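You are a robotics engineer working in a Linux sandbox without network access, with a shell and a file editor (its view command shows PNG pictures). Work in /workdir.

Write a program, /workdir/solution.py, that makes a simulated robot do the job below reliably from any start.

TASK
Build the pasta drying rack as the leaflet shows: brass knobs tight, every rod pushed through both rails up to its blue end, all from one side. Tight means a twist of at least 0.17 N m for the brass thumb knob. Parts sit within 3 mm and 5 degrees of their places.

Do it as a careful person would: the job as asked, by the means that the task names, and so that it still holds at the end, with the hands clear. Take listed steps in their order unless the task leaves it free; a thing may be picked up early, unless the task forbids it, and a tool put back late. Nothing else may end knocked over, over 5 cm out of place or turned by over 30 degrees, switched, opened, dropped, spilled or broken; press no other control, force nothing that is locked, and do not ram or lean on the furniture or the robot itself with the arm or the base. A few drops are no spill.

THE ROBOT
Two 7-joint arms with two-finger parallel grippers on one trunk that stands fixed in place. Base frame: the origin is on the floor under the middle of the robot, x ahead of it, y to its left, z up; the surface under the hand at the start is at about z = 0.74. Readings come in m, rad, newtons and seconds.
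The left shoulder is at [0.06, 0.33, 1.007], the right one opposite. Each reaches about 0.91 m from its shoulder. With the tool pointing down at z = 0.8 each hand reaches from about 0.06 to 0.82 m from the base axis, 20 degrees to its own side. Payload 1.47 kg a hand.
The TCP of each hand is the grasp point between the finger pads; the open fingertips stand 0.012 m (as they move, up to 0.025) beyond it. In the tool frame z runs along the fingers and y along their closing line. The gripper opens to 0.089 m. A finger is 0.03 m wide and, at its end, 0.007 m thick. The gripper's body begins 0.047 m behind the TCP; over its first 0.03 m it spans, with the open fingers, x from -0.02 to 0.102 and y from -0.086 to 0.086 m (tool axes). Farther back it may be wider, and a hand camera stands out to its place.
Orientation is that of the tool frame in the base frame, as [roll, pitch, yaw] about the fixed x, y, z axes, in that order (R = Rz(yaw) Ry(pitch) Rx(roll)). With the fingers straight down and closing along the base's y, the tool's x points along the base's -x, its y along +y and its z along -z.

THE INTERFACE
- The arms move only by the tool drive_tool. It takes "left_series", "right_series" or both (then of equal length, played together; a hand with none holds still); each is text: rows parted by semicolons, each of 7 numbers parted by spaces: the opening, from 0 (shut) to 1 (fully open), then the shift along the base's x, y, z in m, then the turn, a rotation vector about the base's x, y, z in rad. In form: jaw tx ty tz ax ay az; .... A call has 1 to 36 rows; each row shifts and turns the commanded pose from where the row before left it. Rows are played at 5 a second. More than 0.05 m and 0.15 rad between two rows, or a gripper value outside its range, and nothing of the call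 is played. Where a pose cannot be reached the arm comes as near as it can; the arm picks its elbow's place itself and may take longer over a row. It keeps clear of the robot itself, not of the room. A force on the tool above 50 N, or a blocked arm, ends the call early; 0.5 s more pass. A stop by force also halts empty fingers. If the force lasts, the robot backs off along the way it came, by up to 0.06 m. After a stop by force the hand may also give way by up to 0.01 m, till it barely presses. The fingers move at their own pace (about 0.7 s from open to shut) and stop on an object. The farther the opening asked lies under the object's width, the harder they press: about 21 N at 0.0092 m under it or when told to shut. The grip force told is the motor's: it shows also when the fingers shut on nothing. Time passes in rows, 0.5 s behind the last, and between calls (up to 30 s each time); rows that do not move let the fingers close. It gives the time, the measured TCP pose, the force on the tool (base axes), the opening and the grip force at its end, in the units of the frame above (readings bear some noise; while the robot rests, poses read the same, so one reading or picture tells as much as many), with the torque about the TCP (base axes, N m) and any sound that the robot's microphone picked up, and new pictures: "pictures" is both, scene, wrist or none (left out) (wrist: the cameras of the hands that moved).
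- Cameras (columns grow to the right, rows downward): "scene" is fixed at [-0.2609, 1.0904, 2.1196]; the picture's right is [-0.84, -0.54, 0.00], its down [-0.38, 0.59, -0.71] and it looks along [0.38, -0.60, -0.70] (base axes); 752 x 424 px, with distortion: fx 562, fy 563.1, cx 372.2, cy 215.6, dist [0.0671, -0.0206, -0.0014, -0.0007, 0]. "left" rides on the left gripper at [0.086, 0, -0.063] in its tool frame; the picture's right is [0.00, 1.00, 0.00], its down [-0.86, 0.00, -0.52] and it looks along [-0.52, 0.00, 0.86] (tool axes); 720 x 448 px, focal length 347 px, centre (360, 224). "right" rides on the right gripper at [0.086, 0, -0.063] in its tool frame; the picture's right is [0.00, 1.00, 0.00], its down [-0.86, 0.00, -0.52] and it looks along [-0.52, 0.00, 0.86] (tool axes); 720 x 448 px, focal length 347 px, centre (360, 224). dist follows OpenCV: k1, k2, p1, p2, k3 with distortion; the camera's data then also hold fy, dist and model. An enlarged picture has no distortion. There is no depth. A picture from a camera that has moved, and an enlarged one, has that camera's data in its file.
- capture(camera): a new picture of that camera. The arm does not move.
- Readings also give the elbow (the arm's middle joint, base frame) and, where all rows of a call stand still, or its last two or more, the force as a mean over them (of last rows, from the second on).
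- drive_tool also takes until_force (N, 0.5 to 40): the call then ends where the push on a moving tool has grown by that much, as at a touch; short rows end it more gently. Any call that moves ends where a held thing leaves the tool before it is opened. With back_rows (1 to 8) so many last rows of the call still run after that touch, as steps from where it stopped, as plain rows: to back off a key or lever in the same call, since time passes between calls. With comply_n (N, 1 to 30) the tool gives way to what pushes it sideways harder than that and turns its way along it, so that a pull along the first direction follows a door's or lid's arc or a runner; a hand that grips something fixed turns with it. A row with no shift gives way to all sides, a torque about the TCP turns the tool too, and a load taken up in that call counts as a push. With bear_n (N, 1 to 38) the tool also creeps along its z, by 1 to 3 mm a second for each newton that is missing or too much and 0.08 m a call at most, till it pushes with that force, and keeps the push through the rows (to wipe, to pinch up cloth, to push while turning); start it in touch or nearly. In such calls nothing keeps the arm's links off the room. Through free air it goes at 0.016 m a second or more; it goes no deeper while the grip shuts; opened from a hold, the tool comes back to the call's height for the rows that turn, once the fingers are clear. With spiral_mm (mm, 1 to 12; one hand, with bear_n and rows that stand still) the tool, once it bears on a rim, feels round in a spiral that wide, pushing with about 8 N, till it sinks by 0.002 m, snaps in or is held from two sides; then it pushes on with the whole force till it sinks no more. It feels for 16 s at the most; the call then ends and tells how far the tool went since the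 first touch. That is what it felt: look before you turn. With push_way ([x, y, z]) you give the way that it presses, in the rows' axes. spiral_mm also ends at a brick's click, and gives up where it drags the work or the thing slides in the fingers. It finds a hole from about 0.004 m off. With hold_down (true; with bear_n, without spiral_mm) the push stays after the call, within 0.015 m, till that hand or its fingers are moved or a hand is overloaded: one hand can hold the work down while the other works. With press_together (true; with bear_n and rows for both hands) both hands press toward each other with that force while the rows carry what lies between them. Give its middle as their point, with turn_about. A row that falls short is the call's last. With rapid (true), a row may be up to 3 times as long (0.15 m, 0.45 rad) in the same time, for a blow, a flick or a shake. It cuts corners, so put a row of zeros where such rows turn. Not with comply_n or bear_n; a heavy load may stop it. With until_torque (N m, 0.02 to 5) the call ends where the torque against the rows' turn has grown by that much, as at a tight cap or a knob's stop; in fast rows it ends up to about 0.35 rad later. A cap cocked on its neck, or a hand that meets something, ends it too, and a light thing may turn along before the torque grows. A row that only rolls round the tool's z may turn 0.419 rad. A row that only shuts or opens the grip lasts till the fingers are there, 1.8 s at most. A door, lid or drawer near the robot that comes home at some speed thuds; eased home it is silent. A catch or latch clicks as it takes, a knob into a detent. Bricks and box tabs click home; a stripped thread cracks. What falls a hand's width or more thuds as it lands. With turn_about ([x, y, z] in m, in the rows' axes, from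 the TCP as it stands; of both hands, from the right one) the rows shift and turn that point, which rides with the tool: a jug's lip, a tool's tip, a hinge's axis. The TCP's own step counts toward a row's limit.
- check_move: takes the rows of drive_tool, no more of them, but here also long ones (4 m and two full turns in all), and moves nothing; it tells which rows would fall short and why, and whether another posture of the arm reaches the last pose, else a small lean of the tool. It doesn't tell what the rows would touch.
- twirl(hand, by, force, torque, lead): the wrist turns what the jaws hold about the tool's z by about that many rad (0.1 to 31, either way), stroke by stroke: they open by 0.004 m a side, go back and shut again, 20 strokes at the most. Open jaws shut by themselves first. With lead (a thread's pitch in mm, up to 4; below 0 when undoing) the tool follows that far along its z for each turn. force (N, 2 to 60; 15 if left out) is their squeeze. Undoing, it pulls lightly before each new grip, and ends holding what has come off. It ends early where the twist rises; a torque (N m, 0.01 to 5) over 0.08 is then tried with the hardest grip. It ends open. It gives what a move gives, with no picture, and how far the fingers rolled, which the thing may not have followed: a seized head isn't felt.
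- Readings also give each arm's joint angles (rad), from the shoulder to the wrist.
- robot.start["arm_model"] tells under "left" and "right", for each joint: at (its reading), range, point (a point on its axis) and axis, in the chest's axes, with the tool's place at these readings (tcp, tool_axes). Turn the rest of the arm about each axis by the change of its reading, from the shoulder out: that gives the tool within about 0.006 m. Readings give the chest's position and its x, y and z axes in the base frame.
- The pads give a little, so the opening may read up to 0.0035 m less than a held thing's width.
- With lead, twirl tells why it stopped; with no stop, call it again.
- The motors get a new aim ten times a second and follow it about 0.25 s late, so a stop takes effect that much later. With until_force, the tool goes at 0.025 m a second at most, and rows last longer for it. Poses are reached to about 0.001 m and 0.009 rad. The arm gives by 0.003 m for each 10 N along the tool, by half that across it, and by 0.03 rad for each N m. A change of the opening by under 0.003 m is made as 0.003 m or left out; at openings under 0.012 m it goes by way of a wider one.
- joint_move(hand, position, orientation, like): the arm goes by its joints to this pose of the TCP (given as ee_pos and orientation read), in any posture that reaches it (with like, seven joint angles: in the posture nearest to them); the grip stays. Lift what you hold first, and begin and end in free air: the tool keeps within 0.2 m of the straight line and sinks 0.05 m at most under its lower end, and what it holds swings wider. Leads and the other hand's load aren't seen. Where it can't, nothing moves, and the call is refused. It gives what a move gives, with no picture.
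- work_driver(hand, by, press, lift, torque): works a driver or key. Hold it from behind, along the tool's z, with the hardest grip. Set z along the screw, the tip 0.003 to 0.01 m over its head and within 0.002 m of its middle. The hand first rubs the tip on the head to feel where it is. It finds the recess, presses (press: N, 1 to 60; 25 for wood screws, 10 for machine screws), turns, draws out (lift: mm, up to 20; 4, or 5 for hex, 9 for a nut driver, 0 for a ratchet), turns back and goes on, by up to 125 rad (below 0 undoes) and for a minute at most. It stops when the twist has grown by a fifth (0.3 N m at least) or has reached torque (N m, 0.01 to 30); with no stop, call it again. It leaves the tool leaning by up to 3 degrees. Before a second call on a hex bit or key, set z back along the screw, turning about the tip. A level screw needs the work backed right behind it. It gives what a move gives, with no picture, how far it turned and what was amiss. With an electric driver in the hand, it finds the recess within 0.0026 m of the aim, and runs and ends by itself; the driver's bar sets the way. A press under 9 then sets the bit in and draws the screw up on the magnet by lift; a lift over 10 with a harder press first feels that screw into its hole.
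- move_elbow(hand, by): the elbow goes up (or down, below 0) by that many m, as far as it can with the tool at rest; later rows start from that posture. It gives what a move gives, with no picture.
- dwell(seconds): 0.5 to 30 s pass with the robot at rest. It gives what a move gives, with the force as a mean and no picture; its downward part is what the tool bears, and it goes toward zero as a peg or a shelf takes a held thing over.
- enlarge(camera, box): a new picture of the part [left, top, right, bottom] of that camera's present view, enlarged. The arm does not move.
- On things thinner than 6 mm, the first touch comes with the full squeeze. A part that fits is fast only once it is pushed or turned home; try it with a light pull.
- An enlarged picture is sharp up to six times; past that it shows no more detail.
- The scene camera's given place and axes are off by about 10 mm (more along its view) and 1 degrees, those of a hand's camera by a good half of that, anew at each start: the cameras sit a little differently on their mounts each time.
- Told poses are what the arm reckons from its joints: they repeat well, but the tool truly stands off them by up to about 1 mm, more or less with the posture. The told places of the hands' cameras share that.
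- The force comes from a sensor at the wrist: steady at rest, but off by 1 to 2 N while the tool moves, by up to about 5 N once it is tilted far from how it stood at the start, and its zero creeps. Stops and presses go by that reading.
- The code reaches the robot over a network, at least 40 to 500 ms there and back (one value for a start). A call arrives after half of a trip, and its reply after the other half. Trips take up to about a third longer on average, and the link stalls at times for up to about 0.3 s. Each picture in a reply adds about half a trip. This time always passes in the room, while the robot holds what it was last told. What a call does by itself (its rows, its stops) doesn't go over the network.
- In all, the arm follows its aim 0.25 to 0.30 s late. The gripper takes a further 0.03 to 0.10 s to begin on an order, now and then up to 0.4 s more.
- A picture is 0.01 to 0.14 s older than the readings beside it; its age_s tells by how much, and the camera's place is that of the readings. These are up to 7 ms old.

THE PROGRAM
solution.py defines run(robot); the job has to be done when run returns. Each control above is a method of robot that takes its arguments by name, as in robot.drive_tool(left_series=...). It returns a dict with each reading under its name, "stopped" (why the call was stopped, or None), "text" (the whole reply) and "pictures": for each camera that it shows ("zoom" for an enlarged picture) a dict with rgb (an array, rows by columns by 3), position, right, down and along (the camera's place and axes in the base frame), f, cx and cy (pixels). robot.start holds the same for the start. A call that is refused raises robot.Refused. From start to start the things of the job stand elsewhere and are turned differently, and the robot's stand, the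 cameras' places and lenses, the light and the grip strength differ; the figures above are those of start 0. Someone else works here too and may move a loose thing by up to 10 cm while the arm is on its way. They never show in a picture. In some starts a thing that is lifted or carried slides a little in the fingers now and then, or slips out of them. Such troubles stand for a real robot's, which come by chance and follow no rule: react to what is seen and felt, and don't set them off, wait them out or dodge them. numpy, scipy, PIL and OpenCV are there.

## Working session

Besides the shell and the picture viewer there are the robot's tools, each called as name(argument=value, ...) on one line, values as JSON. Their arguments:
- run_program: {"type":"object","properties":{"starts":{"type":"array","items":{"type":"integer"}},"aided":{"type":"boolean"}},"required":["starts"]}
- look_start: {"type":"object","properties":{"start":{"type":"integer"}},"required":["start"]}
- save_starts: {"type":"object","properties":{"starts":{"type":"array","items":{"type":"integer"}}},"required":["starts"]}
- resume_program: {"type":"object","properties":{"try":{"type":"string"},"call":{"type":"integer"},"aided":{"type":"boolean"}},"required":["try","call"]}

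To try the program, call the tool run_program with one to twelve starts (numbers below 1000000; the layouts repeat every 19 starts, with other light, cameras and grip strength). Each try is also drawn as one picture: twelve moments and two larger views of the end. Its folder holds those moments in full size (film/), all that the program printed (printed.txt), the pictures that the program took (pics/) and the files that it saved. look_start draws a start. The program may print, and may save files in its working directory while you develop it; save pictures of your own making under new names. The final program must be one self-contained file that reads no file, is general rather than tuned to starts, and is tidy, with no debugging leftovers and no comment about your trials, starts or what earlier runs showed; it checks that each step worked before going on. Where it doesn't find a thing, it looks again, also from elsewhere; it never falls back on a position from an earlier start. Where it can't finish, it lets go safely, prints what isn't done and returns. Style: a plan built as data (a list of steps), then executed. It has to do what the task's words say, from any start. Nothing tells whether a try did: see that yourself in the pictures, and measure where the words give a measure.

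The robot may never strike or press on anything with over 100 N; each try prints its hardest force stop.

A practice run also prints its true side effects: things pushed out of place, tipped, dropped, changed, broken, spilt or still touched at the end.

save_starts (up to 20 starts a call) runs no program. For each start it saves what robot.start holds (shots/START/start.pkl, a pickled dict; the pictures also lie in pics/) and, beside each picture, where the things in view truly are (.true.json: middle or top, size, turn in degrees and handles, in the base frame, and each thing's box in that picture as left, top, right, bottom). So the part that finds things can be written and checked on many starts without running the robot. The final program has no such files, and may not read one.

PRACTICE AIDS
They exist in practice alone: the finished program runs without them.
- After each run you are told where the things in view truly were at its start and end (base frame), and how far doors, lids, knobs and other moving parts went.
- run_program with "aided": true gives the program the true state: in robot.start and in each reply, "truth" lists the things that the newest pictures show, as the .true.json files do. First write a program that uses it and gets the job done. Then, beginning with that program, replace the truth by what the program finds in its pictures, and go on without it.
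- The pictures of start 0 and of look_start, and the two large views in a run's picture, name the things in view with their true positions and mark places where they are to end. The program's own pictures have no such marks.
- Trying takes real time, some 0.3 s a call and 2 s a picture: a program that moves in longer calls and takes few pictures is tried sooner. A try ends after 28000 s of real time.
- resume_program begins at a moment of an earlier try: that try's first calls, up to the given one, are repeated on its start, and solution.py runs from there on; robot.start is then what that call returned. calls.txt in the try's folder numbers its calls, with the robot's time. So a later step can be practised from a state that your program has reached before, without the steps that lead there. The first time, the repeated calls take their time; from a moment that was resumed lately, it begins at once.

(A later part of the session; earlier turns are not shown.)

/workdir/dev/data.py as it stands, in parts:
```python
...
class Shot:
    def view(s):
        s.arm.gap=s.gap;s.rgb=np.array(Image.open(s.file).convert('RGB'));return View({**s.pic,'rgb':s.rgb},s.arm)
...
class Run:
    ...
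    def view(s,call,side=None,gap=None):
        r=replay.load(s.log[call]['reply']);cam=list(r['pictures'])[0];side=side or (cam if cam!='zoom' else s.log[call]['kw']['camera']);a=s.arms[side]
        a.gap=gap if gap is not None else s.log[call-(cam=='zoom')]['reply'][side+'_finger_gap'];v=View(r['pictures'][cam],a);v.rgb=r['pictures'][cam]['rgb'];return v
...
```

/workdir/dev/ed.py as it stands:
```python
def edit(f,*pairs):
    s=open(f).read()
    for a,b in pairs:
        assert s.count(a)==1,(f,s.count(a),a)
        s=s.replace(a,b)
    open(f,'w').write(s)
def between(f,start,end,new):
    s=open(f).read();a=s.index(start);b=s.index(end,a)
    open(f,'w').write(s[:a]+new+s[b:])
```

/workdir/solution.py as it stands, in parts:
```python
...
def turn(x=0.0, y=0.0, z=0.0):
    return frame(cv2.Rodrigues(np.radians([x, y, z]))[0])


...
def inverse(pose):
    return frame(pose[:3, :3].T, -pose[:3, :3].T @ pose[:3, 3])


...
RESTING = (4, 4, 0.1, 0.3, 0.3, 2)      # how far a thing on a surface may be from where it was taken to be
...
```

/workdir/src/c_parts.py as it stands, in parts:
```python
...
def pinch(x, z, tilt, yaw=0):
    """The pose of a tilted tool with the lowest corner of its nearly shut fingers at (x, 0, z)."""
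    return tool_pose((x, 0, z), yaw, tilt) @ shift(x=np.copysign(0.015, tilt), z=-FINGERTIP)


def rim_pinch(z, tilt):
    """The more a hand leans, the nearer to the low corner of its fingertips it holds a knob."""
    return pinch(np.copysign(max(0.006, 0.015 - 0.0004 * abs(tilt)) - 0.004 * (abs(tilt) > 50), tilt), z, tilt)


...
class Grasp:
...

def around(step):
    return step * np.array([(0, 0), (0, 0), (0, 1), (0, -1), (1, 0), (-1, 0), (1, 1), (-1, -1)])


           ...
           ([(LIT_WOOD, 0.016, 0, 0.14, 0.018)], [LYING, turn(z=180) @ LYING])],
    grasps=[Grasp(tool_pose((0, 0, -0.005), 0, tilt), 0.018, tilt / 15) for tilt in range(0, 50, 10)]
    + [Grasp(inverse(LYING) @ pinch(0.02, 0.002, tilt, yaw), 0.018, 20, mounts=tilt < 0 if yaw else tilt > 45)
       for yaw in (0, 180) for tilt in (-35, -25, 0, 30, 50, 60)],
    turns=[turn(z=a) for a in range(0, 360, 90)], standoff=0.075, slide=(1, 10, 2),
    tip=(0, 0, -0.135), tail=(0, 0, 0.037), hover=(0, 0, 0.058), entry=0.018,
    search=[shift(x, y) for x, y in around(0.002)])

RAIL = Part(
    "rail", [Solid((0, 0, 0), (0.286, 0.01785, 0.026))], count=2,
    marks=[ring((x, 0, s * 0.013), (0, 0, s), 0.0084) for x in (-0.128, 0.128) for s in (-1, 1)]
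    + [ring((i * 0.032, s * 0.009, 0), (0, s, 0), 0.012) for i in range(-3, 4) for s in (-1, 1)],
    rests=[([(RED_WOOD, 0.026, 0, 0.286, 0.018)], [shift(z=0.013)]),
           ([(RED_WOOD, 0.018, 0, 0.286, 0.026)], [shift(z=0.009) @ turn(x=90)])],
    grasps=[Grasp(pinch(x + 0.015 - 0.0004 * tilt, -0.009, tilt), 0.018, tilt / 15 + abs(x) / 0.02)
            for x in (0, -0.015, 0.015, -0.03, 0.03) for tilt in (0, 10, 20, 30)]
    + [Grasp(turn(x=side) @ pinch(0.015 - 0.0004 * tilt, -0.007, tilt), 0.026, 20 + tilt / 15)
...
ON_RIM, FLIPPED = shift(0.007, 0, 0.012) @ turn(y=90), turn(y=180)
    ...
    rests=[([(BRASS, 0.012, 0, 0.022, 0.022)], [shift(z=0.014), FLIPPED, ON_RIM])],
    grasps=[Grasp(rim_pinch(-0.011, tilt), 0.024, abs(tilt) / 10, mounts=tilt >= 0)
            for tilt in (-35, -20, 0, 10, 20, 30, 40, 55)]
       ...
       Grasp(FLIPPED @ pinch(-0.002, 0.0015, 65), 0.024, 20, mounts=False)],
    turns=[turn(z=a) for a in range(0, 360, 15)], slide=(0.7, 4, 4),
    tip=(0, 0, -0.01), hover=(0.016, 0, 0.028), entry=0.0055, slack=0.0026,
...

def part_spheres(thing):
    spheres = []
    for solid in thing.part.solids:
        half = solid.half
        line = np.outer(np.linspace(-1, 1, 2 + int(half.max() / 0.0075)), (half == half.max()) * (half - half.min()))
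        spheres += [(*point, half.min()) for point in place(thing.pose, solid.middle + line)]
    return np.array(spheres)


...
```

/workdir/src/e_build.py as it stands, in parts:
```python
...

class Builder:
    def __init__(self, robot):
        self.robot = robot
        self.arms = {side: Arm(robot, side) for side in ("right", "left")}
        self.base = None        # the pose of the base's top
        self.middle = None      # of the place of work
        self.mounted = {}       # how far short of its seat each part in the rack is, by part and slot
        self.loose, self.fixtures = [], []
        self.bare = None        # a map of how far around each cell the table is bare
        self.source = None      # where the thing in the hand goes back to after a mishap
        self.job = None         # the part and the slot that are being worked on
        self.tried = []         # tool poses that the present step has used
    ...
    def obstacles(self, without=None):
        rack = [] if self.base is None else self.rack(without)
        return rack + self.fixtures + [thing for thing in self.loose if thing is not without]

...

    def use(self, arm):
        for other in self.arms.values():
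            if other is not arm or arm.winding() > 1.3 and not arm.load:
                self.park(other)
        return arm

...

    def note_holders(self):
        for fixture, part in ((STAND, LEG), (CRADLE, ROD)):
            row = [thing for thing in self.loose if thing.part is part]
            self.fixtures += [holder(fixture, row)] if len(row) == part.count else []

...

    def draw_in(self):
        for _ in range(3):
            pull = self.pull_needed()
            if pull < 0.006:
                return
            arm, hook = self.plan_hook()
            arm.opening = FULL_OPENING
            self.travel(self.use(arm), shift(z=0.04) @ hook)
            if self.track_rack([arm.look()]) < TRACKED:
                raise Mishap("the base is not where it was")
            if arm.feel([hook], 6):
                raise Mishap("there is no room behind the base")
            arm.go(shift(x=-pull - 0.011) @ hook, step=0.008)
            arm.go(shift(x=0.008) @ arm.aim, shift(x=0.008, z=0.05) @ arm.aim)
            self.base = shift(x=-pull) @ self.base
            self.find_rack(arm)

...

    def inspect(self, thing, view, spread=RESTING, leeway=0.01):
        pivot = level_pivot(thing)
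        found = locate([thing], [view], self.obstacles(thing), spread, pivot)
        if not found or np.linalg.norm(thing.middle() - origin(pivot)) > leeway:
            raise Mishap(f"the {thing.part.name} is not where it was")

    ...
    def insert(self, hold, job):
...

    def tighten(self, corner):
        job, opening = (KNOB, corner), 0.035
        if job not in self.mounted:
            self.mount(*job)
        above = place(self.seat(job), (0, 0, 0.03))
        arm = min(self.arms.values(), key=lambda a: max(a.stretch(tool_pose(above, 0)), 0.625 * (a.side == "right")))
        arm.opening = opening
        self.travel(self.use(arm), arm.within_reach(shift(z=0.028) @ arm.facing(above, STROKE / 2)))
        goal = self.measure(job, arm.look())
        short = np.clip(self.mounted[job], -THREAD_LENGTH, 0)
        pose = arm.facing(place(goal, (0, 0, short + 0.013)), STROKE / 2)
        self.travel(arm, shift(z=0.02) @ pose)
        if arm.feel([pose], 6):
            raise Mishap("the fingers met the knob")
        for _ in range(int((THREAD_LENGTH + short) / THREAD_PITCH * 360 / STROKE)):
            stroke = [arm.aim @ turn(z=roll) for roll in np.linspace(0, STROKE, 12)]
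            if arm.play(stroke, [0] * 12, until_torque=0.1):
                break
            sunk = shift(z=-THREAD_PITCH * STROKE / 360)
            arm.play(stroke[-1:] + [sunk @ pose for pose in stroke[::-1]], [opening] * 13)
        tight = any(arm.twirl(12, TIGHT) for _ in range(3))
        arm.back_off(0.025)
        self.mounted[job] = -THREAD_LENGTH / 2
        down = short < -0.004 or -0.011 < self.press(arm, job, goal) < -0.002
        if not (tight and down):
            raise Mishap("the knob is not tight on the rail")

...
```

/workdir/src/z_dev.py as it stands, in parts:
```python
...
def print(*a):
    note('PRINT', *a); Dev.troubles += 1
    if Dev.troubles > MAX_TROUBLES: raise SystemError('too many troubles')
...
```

```bash
cd /workdir && python3 - <<'E'
import sys;sys.path.insert(0,'dev')
from ed import *
between('src/c_parts.py',"    grasps=[Grasp(rim_pinch(-0.011, tilt)","    turns=[turn(z=a) for a in range(0, 360, 15)]",'''    grasps=[
        # As it is laid out, hub down.
        *[Grasp(rim_pinch(-0.011, tilt), 0.024, abs(tilt) / 10, mounts=tilt >= 0)
          for tilt in (-35, -20, 0, 10, 20, 30, 40, 55)],
        *[Grasp(pinch(x, -0.011, 0), 0.024, 4) for x in (0.007, 0.023)],
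        # Hub up.
        *[Grasp(FLIPPED @ rim_pinch(0.0015, tilt), 0.024, 20, mounts=False) for tilt in (-35, -20, 0, 30, 45)],
        *[Grasp(FLIPPED @ pinch(x, 0.0015, tilt), 0.024, cost, mounts=False)
          for x, tilt, cost in ((0.007, 0, 24), (0.023, 0, 24), (-0.002, 65, 20))],
        # On its rim: across the rim or by the faces.
        Grasp(inverse(ON_RIM) @ pinch(0.017, 0.0015, -25, 180), 0.024, 20),
        *[Grasp(inverse(ON_RIM) @ turn(z=yaw) @ pinch(x, 0.002, tilt), width, 20 + abs(tilt) / 10, mounts=False)
          for yaw, width in ((0, 0.024), (90, 0.014), (180, 0.024), (270, 0.014))
          for x, tilt in ((0.002, -50), (-0.005, -25), (0.015, 0), (0.005, 25), (-0.002, 50))]],
''')
edit('src/c_parts.py',
('''def around(step):
''','''def around(step):
    """Offsets for a search: twice straight on, then to each side."""
'''),
('''def part_spheres(thing):
''','''def part_spheres(thing):
    """The thing as spheres (x, y, z, radius) along the middle of its solids."""
'''))
edit('src/e_build.py',
('''class Builder:
    def __init__''','''class Builder:
    """Carries out the steps of the plan and keeps what is known of the table. A job is a part and its slot."""

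    def __init__'''),
('''    def use(self, arm):
''','''    def use(self, arm):
        """Gets the other arm out of the way, and unwinds this one if need be."""
'''),
('''    def note_holders(self):
''','''    def note_holders(self):
        """The legs' stand and the rods' cradle stay on the table as obstacles."""
'''),
('''    def draw_in(self):
''','''    def draw_in(self):
        """Draws the base nearer by its far edge, if the far knobs would be out of reach."""
'''),
('''    def inspect(self, thing, view, spread=RESTING, leeway=0.01):
''','''    def inspect(self, thing, view, spread=RESTING, leeway=0.01):
        """Corrects the thing's pose by a close view."""
'''),
('''    def tighten(self, corner):
''','''    def tighten(self, corner):
        """Runs a knob down by long strokes, twists it up to the torque and checks that it sits on the rail."""
'''))
E
./build.sh; timeout 560 python3 dev/fake.py 'PRINT|STRETCH|ROLL|HIGH|Error|line |END|STOPOVER' 0 8 & timeout 500 python3 dev/t48.py rim,flipbase 4 1; wait; ./build.sh final; python3 -c "import solution; print(len(solution.PLAN))"; mkdir -p versions; cp solution.py versions/final_a.py
```

```text
1653 ../solution.py
rim {'ok': 4}
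flipbase {'ok': 4}
[(('flipbase', 17), 1)]
##### 0
PRINT The rack is built.
END t 894.6 calls 445
##### 8
PRINT The rack is built.
END t 930.6 calls 456
1559 ../solution.py
36
```

run_program(starts=[133,134,136,138,141,142,143,144,146,147,149,151], aided=false)

```text
start 133: the program ran to its end; ended at 1467 s after 522 calls; force stops 0; side effects: none; picture: runs/021_start133/film.png
truly, at the start (base frame, m): pasta rack base middle [0.504, -0.007, 0.754], turned -104.0 degrees; rack leg middle [0.408, 0.395, 0.836], turned -90.0 degrees; rack leg middle [0.468, 0.395, 0.836], turned -90.0 degrees; rack leg middle [0.528, 0.395, 0.836], turned -90.0 degrees; rack leg middle [0.588, 0.395, 0.836], turned -90.0 degrees; rack rail middle [0.487, 0.182, 0.753], turned -87.0 degrees; rack rail middle [0.532, 0.248, 0.753], turned -87.0 degrees; drying rod middle [0.344, -0.287, 0.759], turned 180.0 degrees; drying rod middle [0.386, -0.287, 0.759], turned 180.0 degrees; drying rod middle [0.426, -0.287, 0.759], turned 0.0 degrees; drying rod middle [0.47, -0.287, 0.759], turned 180.0 degrees; drying rod middle [0.51, -0.287, 0.759], turned 0.0 degrees; drying rod middle [0.554, -0.287, 0.759], turned 180.0 degrees; drying rod middle [0.596, -0.287, 0.759], turned 180.0 degrees; brass thumb knob middle [0.416, 0.459, 0.747], turned -19.0 degrees; brass thumb knob middle [0.348, 0.365, 0.747], turned -41.0 degrees
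truly, at the end (base frame, m): pasta rack base middle [0.504, -0.007, 0.754], turned -104.0 degrees; rack leg middle [0.608, -0.12, 0.84], turned -106.0 degrees; rack leg middle [0.649, 0.044, 0.84], turned -106.0 degrees; rack leg middle [0.36, -0.057, 0.84], turned -106.0 degrees; rack leg middle [0.401, 0.106, 0.84], turned -106.0 degrees; rack rail middle [0.484, -0.088, 0.906], turned -104.0 degrees; rack rail middle [0.525, 0.075, 0.906], turned -104.0 degrees; drying rod middle [0.599, -0.026, 0.906], turned 166.0 degrees; drying rod middle [0.568, -0.018, 0.906], turned 166.0 degrees; drying rod middle [0.537, -0.01, 0.906], turned -14.0 degrees; drying rod middle [0.505, -0.003, 0.906], turned 166.0 degrees; drying rod middle [0.475, 0.005, 0.906], turned -15.0 degrees; drying rod middle [0.444, 0.013, 0.906], turned 166.0 degrees; drying rod middle [0.412, 0.021, 0.905], turned 166.0 degrees; brass thumb knob middle [0.608, -0.119, 0.926], turned -110.0 degrees; brass thumb knob middle [0.36, -0.057, 0.926], turned 166.0 degrees
Trouble in mount: the part slipped out of the fingers
The rack is built.

start 134: the program ran to its end; ended at 1237 s after 487 calls; force stops 0; side effects: none; picture: runs/021_start134/film.png
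truly, at the start (base frame, m): pasta rack base middle [0.437, -0.077, 0.754], turned -84.0 degrees; rack leg middle [0.408, 0.345, 0.836], turned -90.0 degrees; rack leg middle [0.468, 0.345, 0.836], turned -90.0 degrees; rack leg middle [0.528, 0.345, 0.836], turned -90.0 degrees; rack leg middle [0.588, 0.345, 0.836], turned -90.0 degrees; rack rail middle [0.446, 0.11, 0.753], turned -92.0 degrees; rack rail middle [0.422, 0.171, 0.753], turned -81.0 degrees; drying rod middle [0.344, -0.337, 0.759], turned 180.0 degrees; drying rod middle [0.386, -0.337, 0.759], turned 180.0 degrees; drying rod middle [0.426, -0.337, 0.759], turned 0.0 degrees; drying rod middle [0.47, -0.337, 0.759], turned 180.0 degrees; drying rod middle [0.51, -0.337, 0.759], turned 0.0 degrees; drying rod middle [0.554, -0.337, 0.759], turned 180.0 degrees; drying rod middle [0.596, -0.337, 0.759], turned 180.0 degrees; brass thumb knob middle [0.595, 0.442, 0.747], turned 177.0 degrees; brass thumb knob middle [0.378, 0.265, 0.747], turned 23.0 degrees
truly, at the end (base frame, m): pasta rack base middle [0.437, -0.077, 0.754], turned -84.0 degrees; rack leg middle [0.555, 0.021, 0.84], turned -86.0 degrees; rack leg middle [0.574, -0.148, 0.84], turned -176.0 degrees; rack leg middle [0.319, -0.176, 0.84], turned -176.0 degrees; rack leg middle [0.3, -0.007, 0.84], turned -176.0 degrees; rack rail middle [0.428, 0.007, 0.906], turned -84.0 degrees; rack rail middle [0.446, -0.162, 0.906], turned -84.0 degrees; drying rod middle [0.532, -0.064, 0.905], turned -174.0 degrees; drying rod middle [0.5, -0.067, 0.905], turned -174.0 degrees; drying rod middle [0.468, -0.071, 0.905], turned 6.0 degrees; drying rod middle [0.437, -0.074, 0.905], turned -174.0 degrees; drying rod middle [0.405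, -0.078, 0.905], turned 6.0 degrees; drying rod middle [0.373, -0.081, 0.905], turned -174.0 degrees; drying rod middle [0.341, -0.085, 0.905], turned 6.0 degrees; brass thumb knob middle [0.319, -0.176, 0.926], turned 133.0 degrees; brass thumb knob middle [0.574, -0.148, 0.926], turned -61.0 degrees
The rack is built.

start 136: the program ran to its end; ended at 1221 s after 458 calls; force stops 0; side effects: none; picture: runs/021_start136/film.png
truly, at the start (base frame, m): pasta rack base middle [0.569, 0.012, 0.754], turned -92.0 degrees; rack leg middle [0.508, 0.445, 0.836], turned -90.0 degrees; rack leg middle [0.568, 0.445, 0.836], turned -90.0 degrees; rack leg middle [0.628, 0.445, 0.836], turned -90.0 degrees; rack leg middle [0.688, 0.445, 0.836], turned -90.0 degrees; rack rail middle [0.386, 0.021, 0.753], turned 179.0 degrees; rack rail middle [0.533, 0.318, 0.753], turned -89.0 degrees; drying rod middle [0.444, -0.237, 0.759], turned 180.0 degrees; drying rod middle [0.486, -0.237, 0.759], turned 180.0 degrees; drying rod middle [0.526, -0.237, 0.759], turned 0.0 degrees; drying rod middle [0.57, -0.237, 0.759], turned 180.0 degrees; drying rod middle [0.61, -0.237, 0.759], turned 0.0 degrees; drying rod middle [0.654, -0.237, 0.759], turned 180.0 degrees; drying rod middle [0.696, -0.237, 0.759], turned 180.0 degrees; brass thumb knob middle [0.711, 0.346, 0.747], turned 137.0 degrees; brass thumb knob middle [0.531, 0.367, 0.747], turned 70.0 degrees
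truly, at the end (base frame, m): pasta rack base middle [0.564, 0.013, 0.754], turned -91.0 degrees; rack leg middle [0.69, -0.073, 0.84], turned -93.0 degrees; rack leg middle [0.694, 0.095, 0.84], turned -93.0 degrees; rack leg middle [0.434, -0.067, 0.84], turned 177.0 degrees; rack leg middle [0.438, 0.101, 0.84], turned -94.0 degrees; rack rail middle [0.566, 0.098, 0.906], turned -91.0 degrees; rack rail middle [0.562, -0.07, 0.906], turned -91.0 degrees; drying rod middle [0.66, 0.016, 0.906], turned 179.0 degrees; drying rod middle [0.628, 0.017, 0.906], turned 179.0 degrees; drying rod middle [0.596, 0.018, 0.906], turned -2.0 degrees; drying rod middle [0.564, 0.019, 0.906], turned 179.0 degrees; drying rod middle [0.532, 0.019, 0.906], turned -2.0 degrees; drying rod middle [0.5, 0.02, 0.906], turned -2.0 degrees; drying rod middle [0.468, 0.021, 0.906], turned -2.0 degrees; brass thumb knob middle [0.434, -0.066, 0.926], turned 113.0 degrees; brass thumb knob middle [0.694, 0.095, 0.926], turned 38.0 degrees
The rack is built.

start 138: the program ran to its end; ended at 1710 s after 634 calls; force stops 0; side effects: none; picture: runs/021_start138/film.png
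truly, at the start (base frame, m): pasta rack base middle [0.508, -0.057, 0.754], turned -93.0 degrees; rack leg middle [0.408, 0.345, 0.836], turned -90.0 degrees; rack leg middle [0.468, 0.345, 0.836], turned -90.0 degrees; rack leg middle [0.528, 0.345, 0.836], turned -90.0 degrees; rack leg middle [0.588, 0.345, 0.836], turned -90.0 degrees; rack rail middle [0.483, 0.116, 0.753], turned -93.0 degrees; rack rail middle [0.507, 0.17, 0.753], turned -86.0 degrees; drying rod middle [0.344, -0.337, 0.759], turned 180.0 degrees; drying rod middle [0.386, -0.337, 0.759], turned 180.0 degrees; drying rod middle [0.426, -0.337, 0.759], turned 0.0 degrees; drying rod middle [0.47, -0.337, 0.759], turned 180.0 degrees; drying rod middle [0.51, -0.337, 0.759], turned 0.0 degrees; drying rod middle [0.554, -0.337, 0.759], turned 180.0 degrees; drying rod middle [0.596, -0.337, 0.759], turned 180.0 degrees; brass thumb knob middle [0.453, 0.418, 0.747], turned 9.0 degrees; brass thumb knob middle [0.288, 0.379, 0.747], turned 109.0 degrees
truly, at the end (base frame, m): pasta rack base middle [0.508, -0.057, 0.754], turned -93.0 degrees; rack leg middle [0.641, 0.021, 0.84], turned -96.0 degrees; rack leg middle [0.386, 0.035, 0.84], turned 85.0 degrees; rack leg middle [0.376, -0.135, 0.84], turned 174.0 degrees; rack leg middle [0.631, -0.149, 0.84], turned -95.0 degrees; rack rail middle [0.513, 0.027, 0.906], turned -93.0 degrees; rack rail middle [0.504, -0.142, 0.906], turned -93.0 degrees; drying rod middle [0.605, -0.059, 0.905], turned 177.0 degrees; drying rod middle [0.573, -0.057, 0.905], turned 177.0 degrees; drying rod middle [0.541, -0.055, 0.905], turned -3.0 degrees; drying rod middle [0.509, -0.053, 0.905], turned 177.0 degrees; drying rod middle [0.477,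 -0.051, 0.905], turned -3.0 degrees; drying rod middle [0.445, -0.05, 0.905], turned -3.0 degrees; drying rod middle [0.413, -0.048, 0.905], turned -3.0 degrees; brass thumb knob middle [0.631, -0.148, 0.926], turned -66.0 degrees; brass thumb knob middle [0.386, 0.035, 0.926], turned -32.0 degrees
Trouble in mount: the part slipped out of the fingers
Trouble in mount: the leg is not where it was
Trouble in mount: the part slipped out of the fingers
The rack is built.

start 141: the program ran to its end; ended at 1341 s after 507 calls; force stops 0; side effects: none; picture: runs/021_start141/film.png
truly, at the start (base frame, m): pasta rack base middle [0.627, -0.106, 0.754], turned -97.0 degrees; rack leg middle [0.558, 0.295, 0.836], turned -90.0 degrees; rack leg middle [0.618, 0.295, 0.836], turned -90.0 degrees; rack leg middle [0.678, 0.295, 0.836], turned -90.0 degrees; rack leg middle [0.738, 0.295, 0.836], turned -90.0 degrees; rack rail middle [0.562, 0.066, 0.753], turned -95.0 degrees; rack rail middle [0.572, 0.172, 0.753], turned -72.0 degrees; drying rod middle [0.494, -0.387, 0.759], turned 180.0 degrees; drying rod middle [0.536, -0.387, 0.759], turned 180.0 degrees; drying rod middle [0.576, -0.387, 0.759], turned 0.0 degrees; drying rod middle [0.62, -0.387, 0.759], turned 180.0 degrees; drying rod middle [0.66, -0.387, 0.759], turned 0.0 degrees; drying rod middle [0.704, -0.387, 0.759], turned 180.0 degrees; drying rod middle [0.746, -0.387, 0.759], turned 180.0 degrees; brass thumb knob middle [0.851, 0.277, 0.747], turned -64.0 degrees; brass thumb knob middle [0.448, 0.319, 0.747], turned -94.0 degrees
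truly, at the end (base frame, m): pasta rack base middle [0.52, -0.105, 0.754], turned -97.0 degrees; rack leg middle [0.636, -0.205, 0.84], turned -99.0 degrees; rack leg middle [0.658, -0.037, 0.84], turned -100.0 degrees; rack leg middle [0.382, -0.172, 0.84], turned 171.0 degrees; rack leg middle [0.404, -0.005, 0.84], turned -100.0 degrees; rack rail middle [0.509, -0.187, 0.906], turned -97.0 degrees; rack rail middle [0.531, -0.021, 0.906], turned -98.0 degrees; drying rod middle [0.616, -0.112, 0.906], turned 173.0 degrees; drying rod middle [0.584, -0.108, 0.906], turned 173.0 degrees; drying rod middle [0.552, -0.104, 0.906], turned -8.0 degrees; drying rod middle [0.521, -0.1, 0.906], turned 173.0 degrees; drying rod middle [0.489, -0.096, 0.906], turned -8.0 degrees; drying rod middle [0.457, -0.092, 0.905], turned 173.0 degrees; drying rod middle [0.425, -0.088, 0.905], turned 173.0 degrees; brass thumb knob middle [0.404, -0.005, 0.926], turned -107.0 degrees; brass thumb knob middle [0.658, -0.037, 0.926], turned -136.0 degrees
Trouble in mount: the left hand can't reach its aim
The rack is built.

start 142: the program ran to its end; ended at 1542 s after 581 calls; force stops 0; side effects: none; picture: runs/021_start142/film.png
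truly, at the start (base frame, m): pasta rack base middle [0.531, -0.054, 0.754], turned -75.0 degrees; rack leg middle [0.458, 0.345, 0.836], turned -90.0 degrees; rack leg middle [0.518, 0.345, 0.836], turned -90.0 degrees; rack leg middle [0.578, 0.345, 0.836], turned -90.0 degrees; rack leg middle [0.638, 0.345, 0.836], turned -90.0 degrees; rack rail middle [0.592, 0.138, 0.753], turned -97.0 degrees; rack rail middle [0.56, 0.213, 0.753], turned -81.0 degrees; drying rod middle [0.394, -0.337, 0.759], turned 180.0 degrees; drying rod middle [0.436, -0.337, 0.759], turned 180.0 degrees; drying rod middle [0.476, -0.337, 0.759], turned 0.0 degrees; drying rod middle [0.52, -0.337, 0.759], turned 180.0 degrees; drying rod middle [0.56, -0.337, 0.759], turned 0.0 degrees; drying rod middle [0.604, -0.337, 0.759], turned 180.0 degrees; drying rod middle [0.646, -0.337, 0.759], turned 180.0 degrees; brass thumb knob middle [0.347, 0.427, 0.747], turned 60.0 degrees; brass thumb knob middle [0.487, 0.286, 0.747], turned -10.0 degrees
truly, at the end (base frame, m): pasta rack base middle [0.531, -0.054, 0.754], turned -75.0 degrees; rack leg middle [0.677, -0.101, 0.84], turned -166.0 degrees; rack leg middle [0.631, 0.062, 0.84], turned -77.0 degrees; rack leg middle [0.429, -0.169, 0.84], turned -166.0 degrees; rack leg middle [0.385, -0.006, 0.84], turned -77.0 degrees; rack rail middle [0.508, 0.027, 0.906], turned -75.0 degrees; rack rail middle [0.553, -0.136, 0.906], turned -75.0 degrees; drying rod middle [0.622, -0.025, 0.905], turned -164.0 degrees; drying rod middle [0.591, -0.033, 0.905], turned 15.0 degrees; drying rod middle [0.561, -0.042, 0.905], turned 15.0 degrees; drying rod middle [0.53, -0.05, 0.905], turned -164.0 degrees; drying rod middle [0.499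, -0.059, 0.905], turned 15.0 degrees; drying rod middle [0.468, -0.067, 0.905], turned -164.0 degrees; drying rod middle [0.437, -0.076, 0.905], turned 15.0 degrees; brass thumb knob middle [0.429, -0.169, 0.926], turned 148.0 degrees; brass thumb knob middle [0.676, -0.101, 0.926], turned -43.0 degrees
Trouble in mount: the leg sits badly in the fingers
Trouble in mount: the part slipped out of the fingers
Trouble in mount: the part slipped out of the fingers
The rack is built.

start 143: the program ran to its end; ended at 1236 s after 475 calls; force stops 0; side effects: none; picture: runs/021_start143/film.png
truly, at the start (base frame, m): pasta rack base middle [0.574, -0.033, 0.754], turned -96.0 degrees; rack leg middle [0.508, 0.345, 0.836], turned -90.0 degrees; rack leg middle [0.568, 0.345, 0.836], turned -90.0 degrees; rack leg middle [0.628, 0.345, 0.836], turned -90.0 degrees; rack leg middle [0.688, 0.345, 0.836], turned -90.0 degrees; rack rail middle [0.589, 0.141, 0.753], turned -82.0 degrees; rack rail middle [0.627, 0.226, 0.753], turned -82.0 degrees; drying rod middle [0.444, -0.337, 0.759], turned 180.0 degrees; drying rod middle [0.486, -0.337, 0.759], turned 180.0 degrees; drying rod middle [0.526, -0.337, 0.759], turned 0.0 degrees; drying rod middle [0.57, -0.337, 0.759], turned 180.0 degrees; drying rod middle [0.61, -0.337, 0.759], turned 0.0 degrees; drying rod middle [0.654, -0.337, 0.759], turned 180.0 degrees; drying rod middle [0.696, -0.337, 0.759], turned 180.0 degrees; brass thumb knob middle [0.424, 0.274, 0.747], turned 82.0 degrees; brass thumb knob middle [0.463, 0.418, 0.747], turned 147.0 degrees
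truly, at the end (base frame, m): pasta rack base middle [0.523, -0.033, 0.754], turned -96.0 degrees; rack leg middle [0.642, -0.129, 0.84], turned -97.0 degrees; rack leg middle [0.659, 0.039, 0.84], turned -97.0 degrees; rack leg middle [0.387, -0.104, 0.84], turned 172.0 degrees; rack leg middle [0.404, 0.064, 0.84], turned -98.0 degrees; rack rail middle [0.515, -0.116, 0.906], turned -96.0 degrees; rack rail middle [0.532, 0.051, 0.906], turned -96.0 degrees; drying rod middle [0.62, -0.038, 0.905], turned 175.0 degrees; drying rod middle [0.588, -0.034, 0.906], turned 175.0 degrees; drying rod middle [0.556, -0.031, 0.906], turned -6.0 degrees; drying rod middle [0.524, -0.028, 0.906], turned 175.0 degrees; drying rod middle [0.492, -0.025, 0.906], turned -6.0 degrees; drying rod middle [0.46, -0.022, 0.906], turned -6.0 degrees; drying rod middle [0.428, -0.018, 0.906], turned -6.0 degrees; brass thumb knob middle [0.659, 0.039, 0.926], turned 60.0 degrees; brass thumb knob middle [0.643, -0.128, 0.926], turned 76.0 degrees
The rack is built.

start 144: the program ran to its end; ended at 1319 s after 505 calls; force stops 0; side effects: none; picture: runs/021_start144/film.png
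truly, at the start (base frame, m): pasta rack base middle [0.604, -0.03, 0.754], turned -97.0 degrees; rack leg middle [0.558, 0.395, 0.836], turned -90.0 degrees; rack leg middle [0.618, 0.395, 0.836], turned -90.0 degrees; rack leg middle [0.678, 0.395, 0.836], turned -90.0 degrees; rack leg middle [0.738, 0.395, 0.836], turned -90.0 degrees; rack rail middle [0.563, 0.146, 0.753], turned -91.0 degrees; rack rail middle [0.599, 0.228, 0.753], turned -77.0 degrees; drying rod middle [0.494, -0.287, 0.759], turned 180.0 degrees; drying rod middle [0.536, -0.287, 0.759], turned 180.0 degrees; drying rod middle [0.576, -0.287, 0.759], turned 0.0 degrees; drying rod middle [0.62, -0.287, 0.759], turned 180.0 degrees; drying rod middle [0.66, -0.287, 0.759], turned 0.0 degrees; drying rod middle [0.704, -0.287, 0.759], turned 180.0 degrees; drying rod middle [0.746, -0.287, 0.759], turned 180.0 degrees; brass thumb knob middle [0.59, 0.343, 0.747], turned 80.0 degrees; brass thumb knob middle [0.781, 0.33, 0.747], turned 103.0 degrees
truly, at the end (base frame, m): pasta rack base middle [0.52, -0.029, 0.754], turned -97.0 degrees; rack leg middle [0.635, -0.13, 0.84], turned -100.0 degrees; rack leg middle [0.658, 0.039, 0.84], turned -100.0 degrees; rack leg middle [0.382, -0.097, 0.84], turned 170.0 degrees; rack leg middle [0.404, 0.072, 0.84], turned -100.0 degrees; rack rail middle [0.508, -0.114, 0.906], turned -97.0 degrees; rack rail middle [0.531, 0.055, 0.906], turned -97.0 degrees; drying rod middle [0.615, -0.039, 0.905], turned 172.0 degrees; drying rod middle [0.583, -0.034, 0.905], turned 172.0 degrees; drying rod middle [0.552, -0.03, 0.905], turned -8.0 degrees; drying rod middle [0.52, -0.026, 0.905], turned 172.0 degrees; drying rod middle [0.488, -0.022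, 0.905], turned -8.0 degrees; drying rod middle [0.456, -0.018, 0.905], turned 172.0 degrees; drying rod middle [0.425, -0.014, 0.905], turned 172.0 degrees; brass thumb knob middle [0.382, -0.097, 0.926], turned -42.0 degrees; brass thumb knob middle [0.658, 0.039, 0.926], turned 65.0 degrees
Trouble in mount: the part slipped out of the fingers
The rack is built.

start 146: the program ran to its end; ended at 1689 s after 623 calls; force stops 0; side effects: pasta leg2 on the floor; picture: runs/021_start146/film.png
truly, at the start (base frame, m): pasta rack base middle [0.611, 0.009, 0.754], turned -95.0 degrees; rack leg middle [0.508, 0.395, 0.836], turned -90.0 degrees; rack leg middle [0.568, 0.395, 0.836], turned -90.0 degrees; rack leg middle [0.628, 0.395, 0.836], turned -90.0 degrees; rack leg middle [0.688, 0.395, 0.836], turned -90.0 degrees; rack rail middle [0.745, 0.18, 0.753], turned -92.0 degrees; rack rail middle [0.651, 0.269, 0.753], turned 70.0 degrees; drying rod middle [0.444, -0.287, 0.759], turned 180.0 degrees; drying rod middle [0.486, -0.287, 0.759], turned 180.0 degrees; drying rod middle [0.526, -0.287, 0.759], turned 0.0 degrees; drying rod middle [0.57, -0.287, 0.759], turned 180.0 degrees; drying rod middle [0.61, -0.287, 0.759], turned 0.0 degrees; drying rod middle [0.654, -0.287, 0.759], turned 180.0 degrees; drying rod middle [0.696, -0.287, 0.759], turned 180.0 degrees; brass thumb knob middle [0.451, 0.25, 0.747], turned 101.0 degrees; brass thumb knob middle [0.462, 0.192, 0.747], turned 149.0 degrees
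truly, at the end (base frame, m): pasta rack base middle [0.551, 0.025, 0.754], turned -92.0 degrees; rack leg middle [0.677, -0.064, 0.84], turned -91.0 degrees; rack leg middle [0.682, 0.107, 0.84], turned -92.0 degrees; rack leg middle [0.048, 0.293, 0.009], turned -149.0 degrees; rack leg middle [0.421, -0.056, 0.84], turned 178.0 degrees; rack rail middle [0.745, 0.18, 0.753], turned -92.0 degrees; rack rail middle [0.651, 0.269, 0.753], turned 70.0 degrees; drying rod middle [0.444, -0.287, 0.759], turned 180.0 degrees; drying rod middle [0.486, -0.287, 0.759], turned 180.0 degrees; drying rod middle [0.526, -0.287, 0.759], turned 0.0 degrees; drying rod middle [0.57, -0.287, 0.759], turned 180.0 degrees; drying rod middle [0.61, -0.287, 0.759], turned 0.0 degrees; brass thumb knob middle [0.451, 0.25, 0.747], turned 101.0 degrees; brass thumb knob middle [0.462, 0.192, 0.747], turned 149.0 degrees; brass thumb knob middle [0.439, 0.359, 0.747], turned -107.0 degrees; brass thumb knob middle [0.561, 0.479, 0.747], turned 86.0 degrees
Trouble in draw_in: the base is not where it was
Trouble in mount: the part slipped out of the fingers
Trouble in mount: no leg is to be found
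Trouble in mount: no leg is to be found
Trouble in mount: no leg lies within reach
Trouble in mount: no leg is to be found
Not done: leg (-1, 1), rail -1, rail 1, knob (1, -1), tighten knob (1, -1), knob (1, 1), tighten knob (1, 1), knob (-1, -1), tighten knob (-1, -1), knob (-1, 1), tighten knob (-1, 1), rod 3, rod 2, rod 1, rod 0, rod -1, rod -2, rod -3, check rod 3, check rod 2, check rod 1, check rod 0, check rod -1, check rod -2, check rod -3

start 147: the program ran to its end; ended at 1314 s after 499 calls; force stops 0; side effects: none; picture: runs/021_start147/film.png
truly, at the start (base frame, m): pasta rack base middle [0.631, 0.036, 0.754], turned -89.0 degrees; rack leg middle [0.558, 0.445, 0.836], turned -90.0 degrees; rack leg middle [0.618, 0.445, 0.836], turned -90.0 degrees; rack leg middle [0.678, 0.445, 0.836], turned -90.0 degrees; rack leg middle [0.738, 0.445, 0.836], turned -90.0 degrees; rack rail middle [0.559, 0.246, 0.753], turned -93.0 degrees; rack rail middle [0.652, 0.311, 0.753], turned -91.0 degrees; drying rod middle [0.494, -0.237, 0.759], turned 180.0 degrees; drying rod middle [0.536, -0.237, 0.759], turned 180.0 degrees; drying rod middle [0.576, -0.237, 0.759], turned 0.0 degrees; drying rod middle [0.62, -0.237, 0.759], turned 180.0 degrees; drying rod middle [0.66, -0.237, 0.759], turned 0.0 degrees; drying rod middle [0.704, -0.237, 0.759], turned 180.0 degrees; drying rod middle [0.746, -0.237, 0.759], turned 180.0 degrees; brass thumb knob middle [0.603, 0.376, 0.747], turned -45.0 degrees; brass thumb knob middle [0.668, 0.358, 0.747], turned -73.0 degrees
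truly, at the end (base frame, m): pasta rack base middle [0.537, 0.035, 0.754], turned -88.0 degrees; rack leg middle [0.667, -0.046, 0.84], turned -90.0 degrees; rack leg middle [0.662, 0.124, 0.84], turned -91.0 degrees; rack leg middle [0.411, -0.054, 0.84], turned 179.0 degrees; rack leg middle [0.406, 0.116, 0.84], turned -91.0 degrees; rack rail middle [0.54, -0.051, 0.906], turned -89.0 degrees; rack rail middle [0.534, 0.12, 0.906], turned -88.0 degrees; drying rod middle [0.633, 0.04, 0.905], turned -178.0 degrees; drying rod middle [0.601, 0.04, 0.905], turned -178.0 degrees; drying rod middle [0.569, 0.039, 0.905], turned 2.0 degrees; drying rod middle [0.537, 0.038, 0.905], turned -178.0 degrees; drying rod middle [0.505, 0.037, 0.905], turned 2.0 degrees; drying rod middle [0.473, 0.036, 0.905], turned -178.0 degrees; drying rod middle [0.441, 0.035, 0.905], turned -178.0 degrees; brass thumb knob middle [0.411, -0.054, 0.926], turned -104.0 degrees; brass thumb knob middle [0.406, 0.116, 0.926], turned 51.0 degrees
Trouble in mount: the rail is not where it was
The rack is built.

start 149: the program ran to its end; ended at 1357 s after 451 calls; force stops 0; side effects: none; picture: runs/021_start149/film.png
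truly, at the start (base frame, m): pasta rack base middle [0.435, -0.025, 0.754], turned -93.0 degrees; rack leg middle [0.408, 0.345, 0.836], turned -90.0 degrees; rack leg middle [0.468, 0.345, 0.836], turned -90.0 degrees; rack leg middle [0.528, 0.345, 0.836], turned -90.0 degrees; rack leg middle [0.588, 0.345, 0.836], turned -90.0 degrees; rack rail middle [0.499, 0.14, 0.753], turned -86.0 degrees; rack rail middle [0.477, 0.215, 0.753], turned -90.0 degrees; drying rod middle [0.344, -0.337, 0.759], turned 180.0 degrees; drying rod middle [0.386, -0.337, 0.759], turned 180.0 degrees; drying rod middle [0.426, -0.337, 0.759], turned 0.0 degrees; drying rod middle [0.47, -0.337, 0.759], turned 180.0 degrees; drying rod middle [0.51, -0.337, 0.759], turned 0.0 degrees; drying rod middle [0.554, -0.337, 0.759], turned 180.0 degrees; drying rod middle [0.596, -0.337, 0.759], turned 180.0 degrees; brass thumb knob middle [0.541, 0.431, 0.747], turned 166.0 degrees; brass thumb knob middle [0.329, 0.299, 0.747], turned 56.0 degrees
truly, at the end (base frame, m): pasta rack base middle [0.435, -0.025, 0.754], turned -93.0 degrees; rack leg middle [0.559, -0.116, 0.84], turned -95.0 degrees; rack leg middle [0.568, 0.054, 0.84], turned -94.0 degrees; rack leg middle [0.303, -0.103, 0.84], turned 175.0 degrees; rack leg middle [0.312, 0.067, 0.84], turned -95.0 degrees; rack rail middle [0.44, 0.06, 0.906], turned -93.0 degrees; rack rail middle [0.432, -0.11, 0.906], turned -93.0 degrees; drying rod middle [0.532, -0.027, 0.905], turned 177.0 degrees; drying rod middle [0.5, -0.025, 0.905], turned 177.0 degrees; drying rod middle [0.468, -0.023, 0.905], turned -3.0 degrees; drying rod middle [0.436, -0.021, 0.905], turned 177.0 degrees; drying rod middle [0.404, -0.019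, 0.905], turned -3.0 degrees; drying rod middle [0.372, -0.018, 0.905], turned 177.0 degrees; drying rod middle [0.34, -0.016, 0.905], turned -3.0 degrees; brass thumb knob middle [0.559, -0.116, 0.926], turned 112.0 degrees; brass thumb knob middle [0.312, 0.067, 0.926], turned 11.0 degrees
The rack is built.

start 151: the program ran to its end; ended at 1322 s after 531 calls; force stops 0; side effects: none; picture: runs/021_start151/film.png
truly, at the start (base frame, m): pasta rack base middle [0.486, -0.044, 0.754], turned -82.0 degrees; rack leg middle [0.458, 0.345, 0.836], turned -90.0 degrees; rack leg middle [0.518, 0.345, 0.836], turned -90.0 degrees; rack leg middle [0.578, 0.345, 0.836], turned -90.0 degrees; rack leg middle [0.638, 0.345, 0.836], turned -90.0 degrees; rack rail middle [0.487, 0.135, 0.753], turned -87.0 degrees; rack rail middle [0.478, 0.195, 0.753], turned -87.0 degrees; drying rod middle [0.394, -0.337, 0.759], turned 180.0 degrees; drying rod middle [0.436, -0.337, 0.759], turned 180.0 degrees; drying rod middle [0.476, -0.337, 0.759], turned 0.0 degrees; drying rod middle [0.52, -0.337, 0.759], turned 180.0 degrees; drying rod middle [0.56, -0.337, 0.759], turned 0.0 degrees; drying rod middle [0.604, -0.337, 0.759], turned 180.0 degrees; drying rod middle [0.646, -0.337, 0.759], turned 180.0 degrees; brass thumb knob middle [0.558, 0.455, 0.747], turned 58.0 degrees; brass thumb knob middle [0.67, 0.138, 0.747], turned -17.0 degrees
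truly, at the end (base frame, m): pasta rack base middle [0.486, -0.044, 0.754], turned -82.0 degrees; rack leg middle [0.624, -0.111, 0.84], turned -175.0 degrees; rack leg middle [0.601, 0.058, 0.84], turned -85.0 degrees; rack leg middle [0.37, -0.145, 0.84], turned -175.0 degrees; rack leg middle [0.348, 0.023, 0.84], turned -175.0 degrees; rack rail middle [0.474, 0.04, 0.906], turned -82.0 degrees; rack rail middle [0.497, -0.128, 0.906], turned -82.0 degrees; drying rod middle [0.58, -0.027, 0.905], turned -172.0 degrees; drying rod middle [0.548, -0.032, 0.905], turned -172.0 degrees; drying rod middle [0.517, -0.036, 0.905], turned 8.0 degrees; drying rod middle [0.485, -0.041, 0.905], turned -172.0 degrees; drying rod middle [0.453, -0.045, 0.905], turned 8.0 degrees; drying rod middle [0.422, -0.049, 0.905], turned 8.0 degrees; drying rod middle [0.39, -0.054, 0.905], turned 8.0 degrees; brass thumb knob middle [0.37, -0.145, 0.926], turned -12.0 degrees; brass thumb knob middle [0.624, -0.111, 0.926], turned -172.0 degrees
Trouble in mount: the knob is not where it was
Trouble in mount: the part slipped out of the fingers
The rack is built.
```

View /workdir/runs/021_start146/film.png

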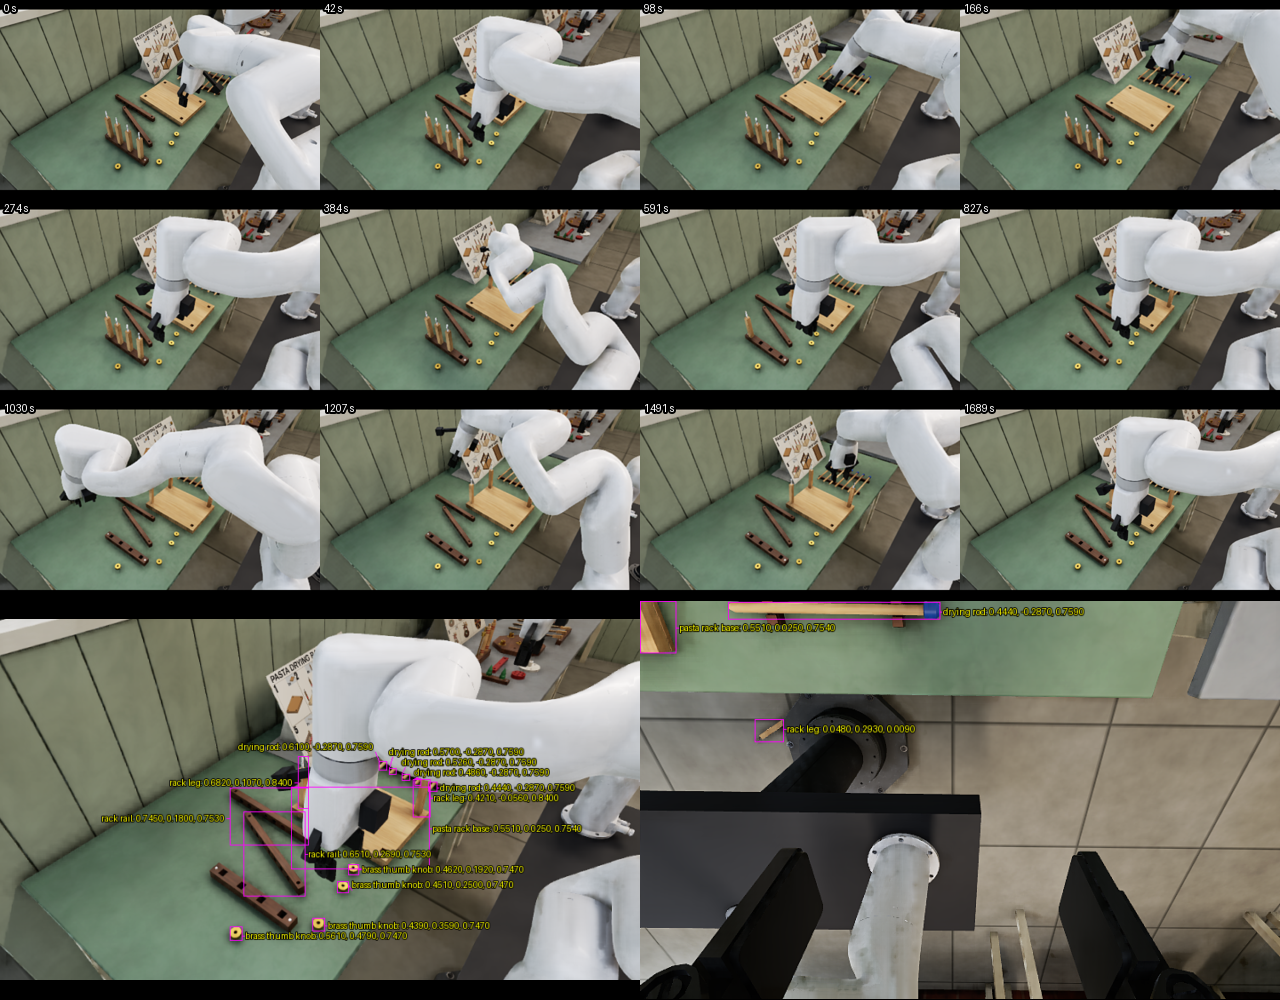

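```bash
cd /workdir; ls runs/021_start146 runs/021_start146/film; head -c 1500 runs/021_start146/calls.txt; echo; grep -n -i 'left the tool\|thud\|slip' runs/021_start146/calls.txt | cut -c1-300; grep -n -i 'out of reach' runs/021_start141/calls.txt | cut -c1-400
```

```text
runs/021_start146:
calls.txt
film
film.png
pics
printed.txt
solution.py

runs/021_start146/film:
00_0s.png
01_42s.png
02_98s.png
03_166s.png
04_274s.png
05_384s.png
06_591s.png
07_827s.png
08_1030s.png
09_1207s.png
10_1491s.png
11_1689s.png
1 1.4 s drive_tool
2 5.1 s joint_move
3 6.4 s drive_tool
4 10.1 s joint_move
5 13.6 s drive_tool
6 15.0 s drive_tool
7 19.5 s drive_tool
8 20.8 s drive_tool
9 23.9 s drive_tool
10 25.3 s drive_tool
11 29.0 s drive_tool
12 30.4 s drive_tool
13 33.6 s drive_tool
14 35.1 s drive_tool
15 41.6 s drive_tool
16 44.4 s drive_tool
17 45.7 s drive_tool
18 50.1 s drive_tool
19 51.4 s drive_tool
20 54.5 s drive_tool
21 55.9 s drive_tool
22 59.4 s drive_tool
23 60.7 s drive_tool
24 64.0 s drive_tool
25 65.3 s drive_tool
26 71.7 s drive_tool
27 73.1 s drive_tool
28 77.7 s drive_tool
29 79.0 s drive_tool
30 82.5 s drive_tool
31 83.9 s drive_tool
32 87.2 s drive_tool
33 91.0 s drive_tool
34 93.1 s drive_tool
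35 96.0 s drive_tool
36 98.1 s drive_tool
37 100.7 s drive_tool
38 102.0 s drive_tool
39 104.3 s drive_tool
40 105.6 s drive_tool
41 108.0 s drive_tool
42 109.3 s drive_tool
43 127.5 s drive_tool
44 129.6 s drive_tool
45 131.1 s drive_tool
46 132.8 s drive_tool
47 137.2 s drive_tool
48 140.8 s drive_tool
49 142.9 s drive_tool
50 147.7 s drive_tool
51 149.1 s drive_tool
52 152.6 s drive_tool
53 154.1 s drive_tool
54 157.5 s drive_tool
55 161.4 s drive_tool
56 163.6 s drive_tool
57 166.5 s drive_tool
58 168.6 s drive_tool
59 171.7 s drive_tool
60 173.9 s drive_tool
61 176.1 s drive_tool
62 177.4 s drive_tool
63 179.8 s drive_tool
64 181.1 s drive_tool
65 205.7 s drive_tool
66 208.5 s drive_tool
67 210.6 s drive_tool
68 211.2 s enlarge
69 214.3 s drive_tool
70 215.6 s drive_tool
71 216.2 s 
```

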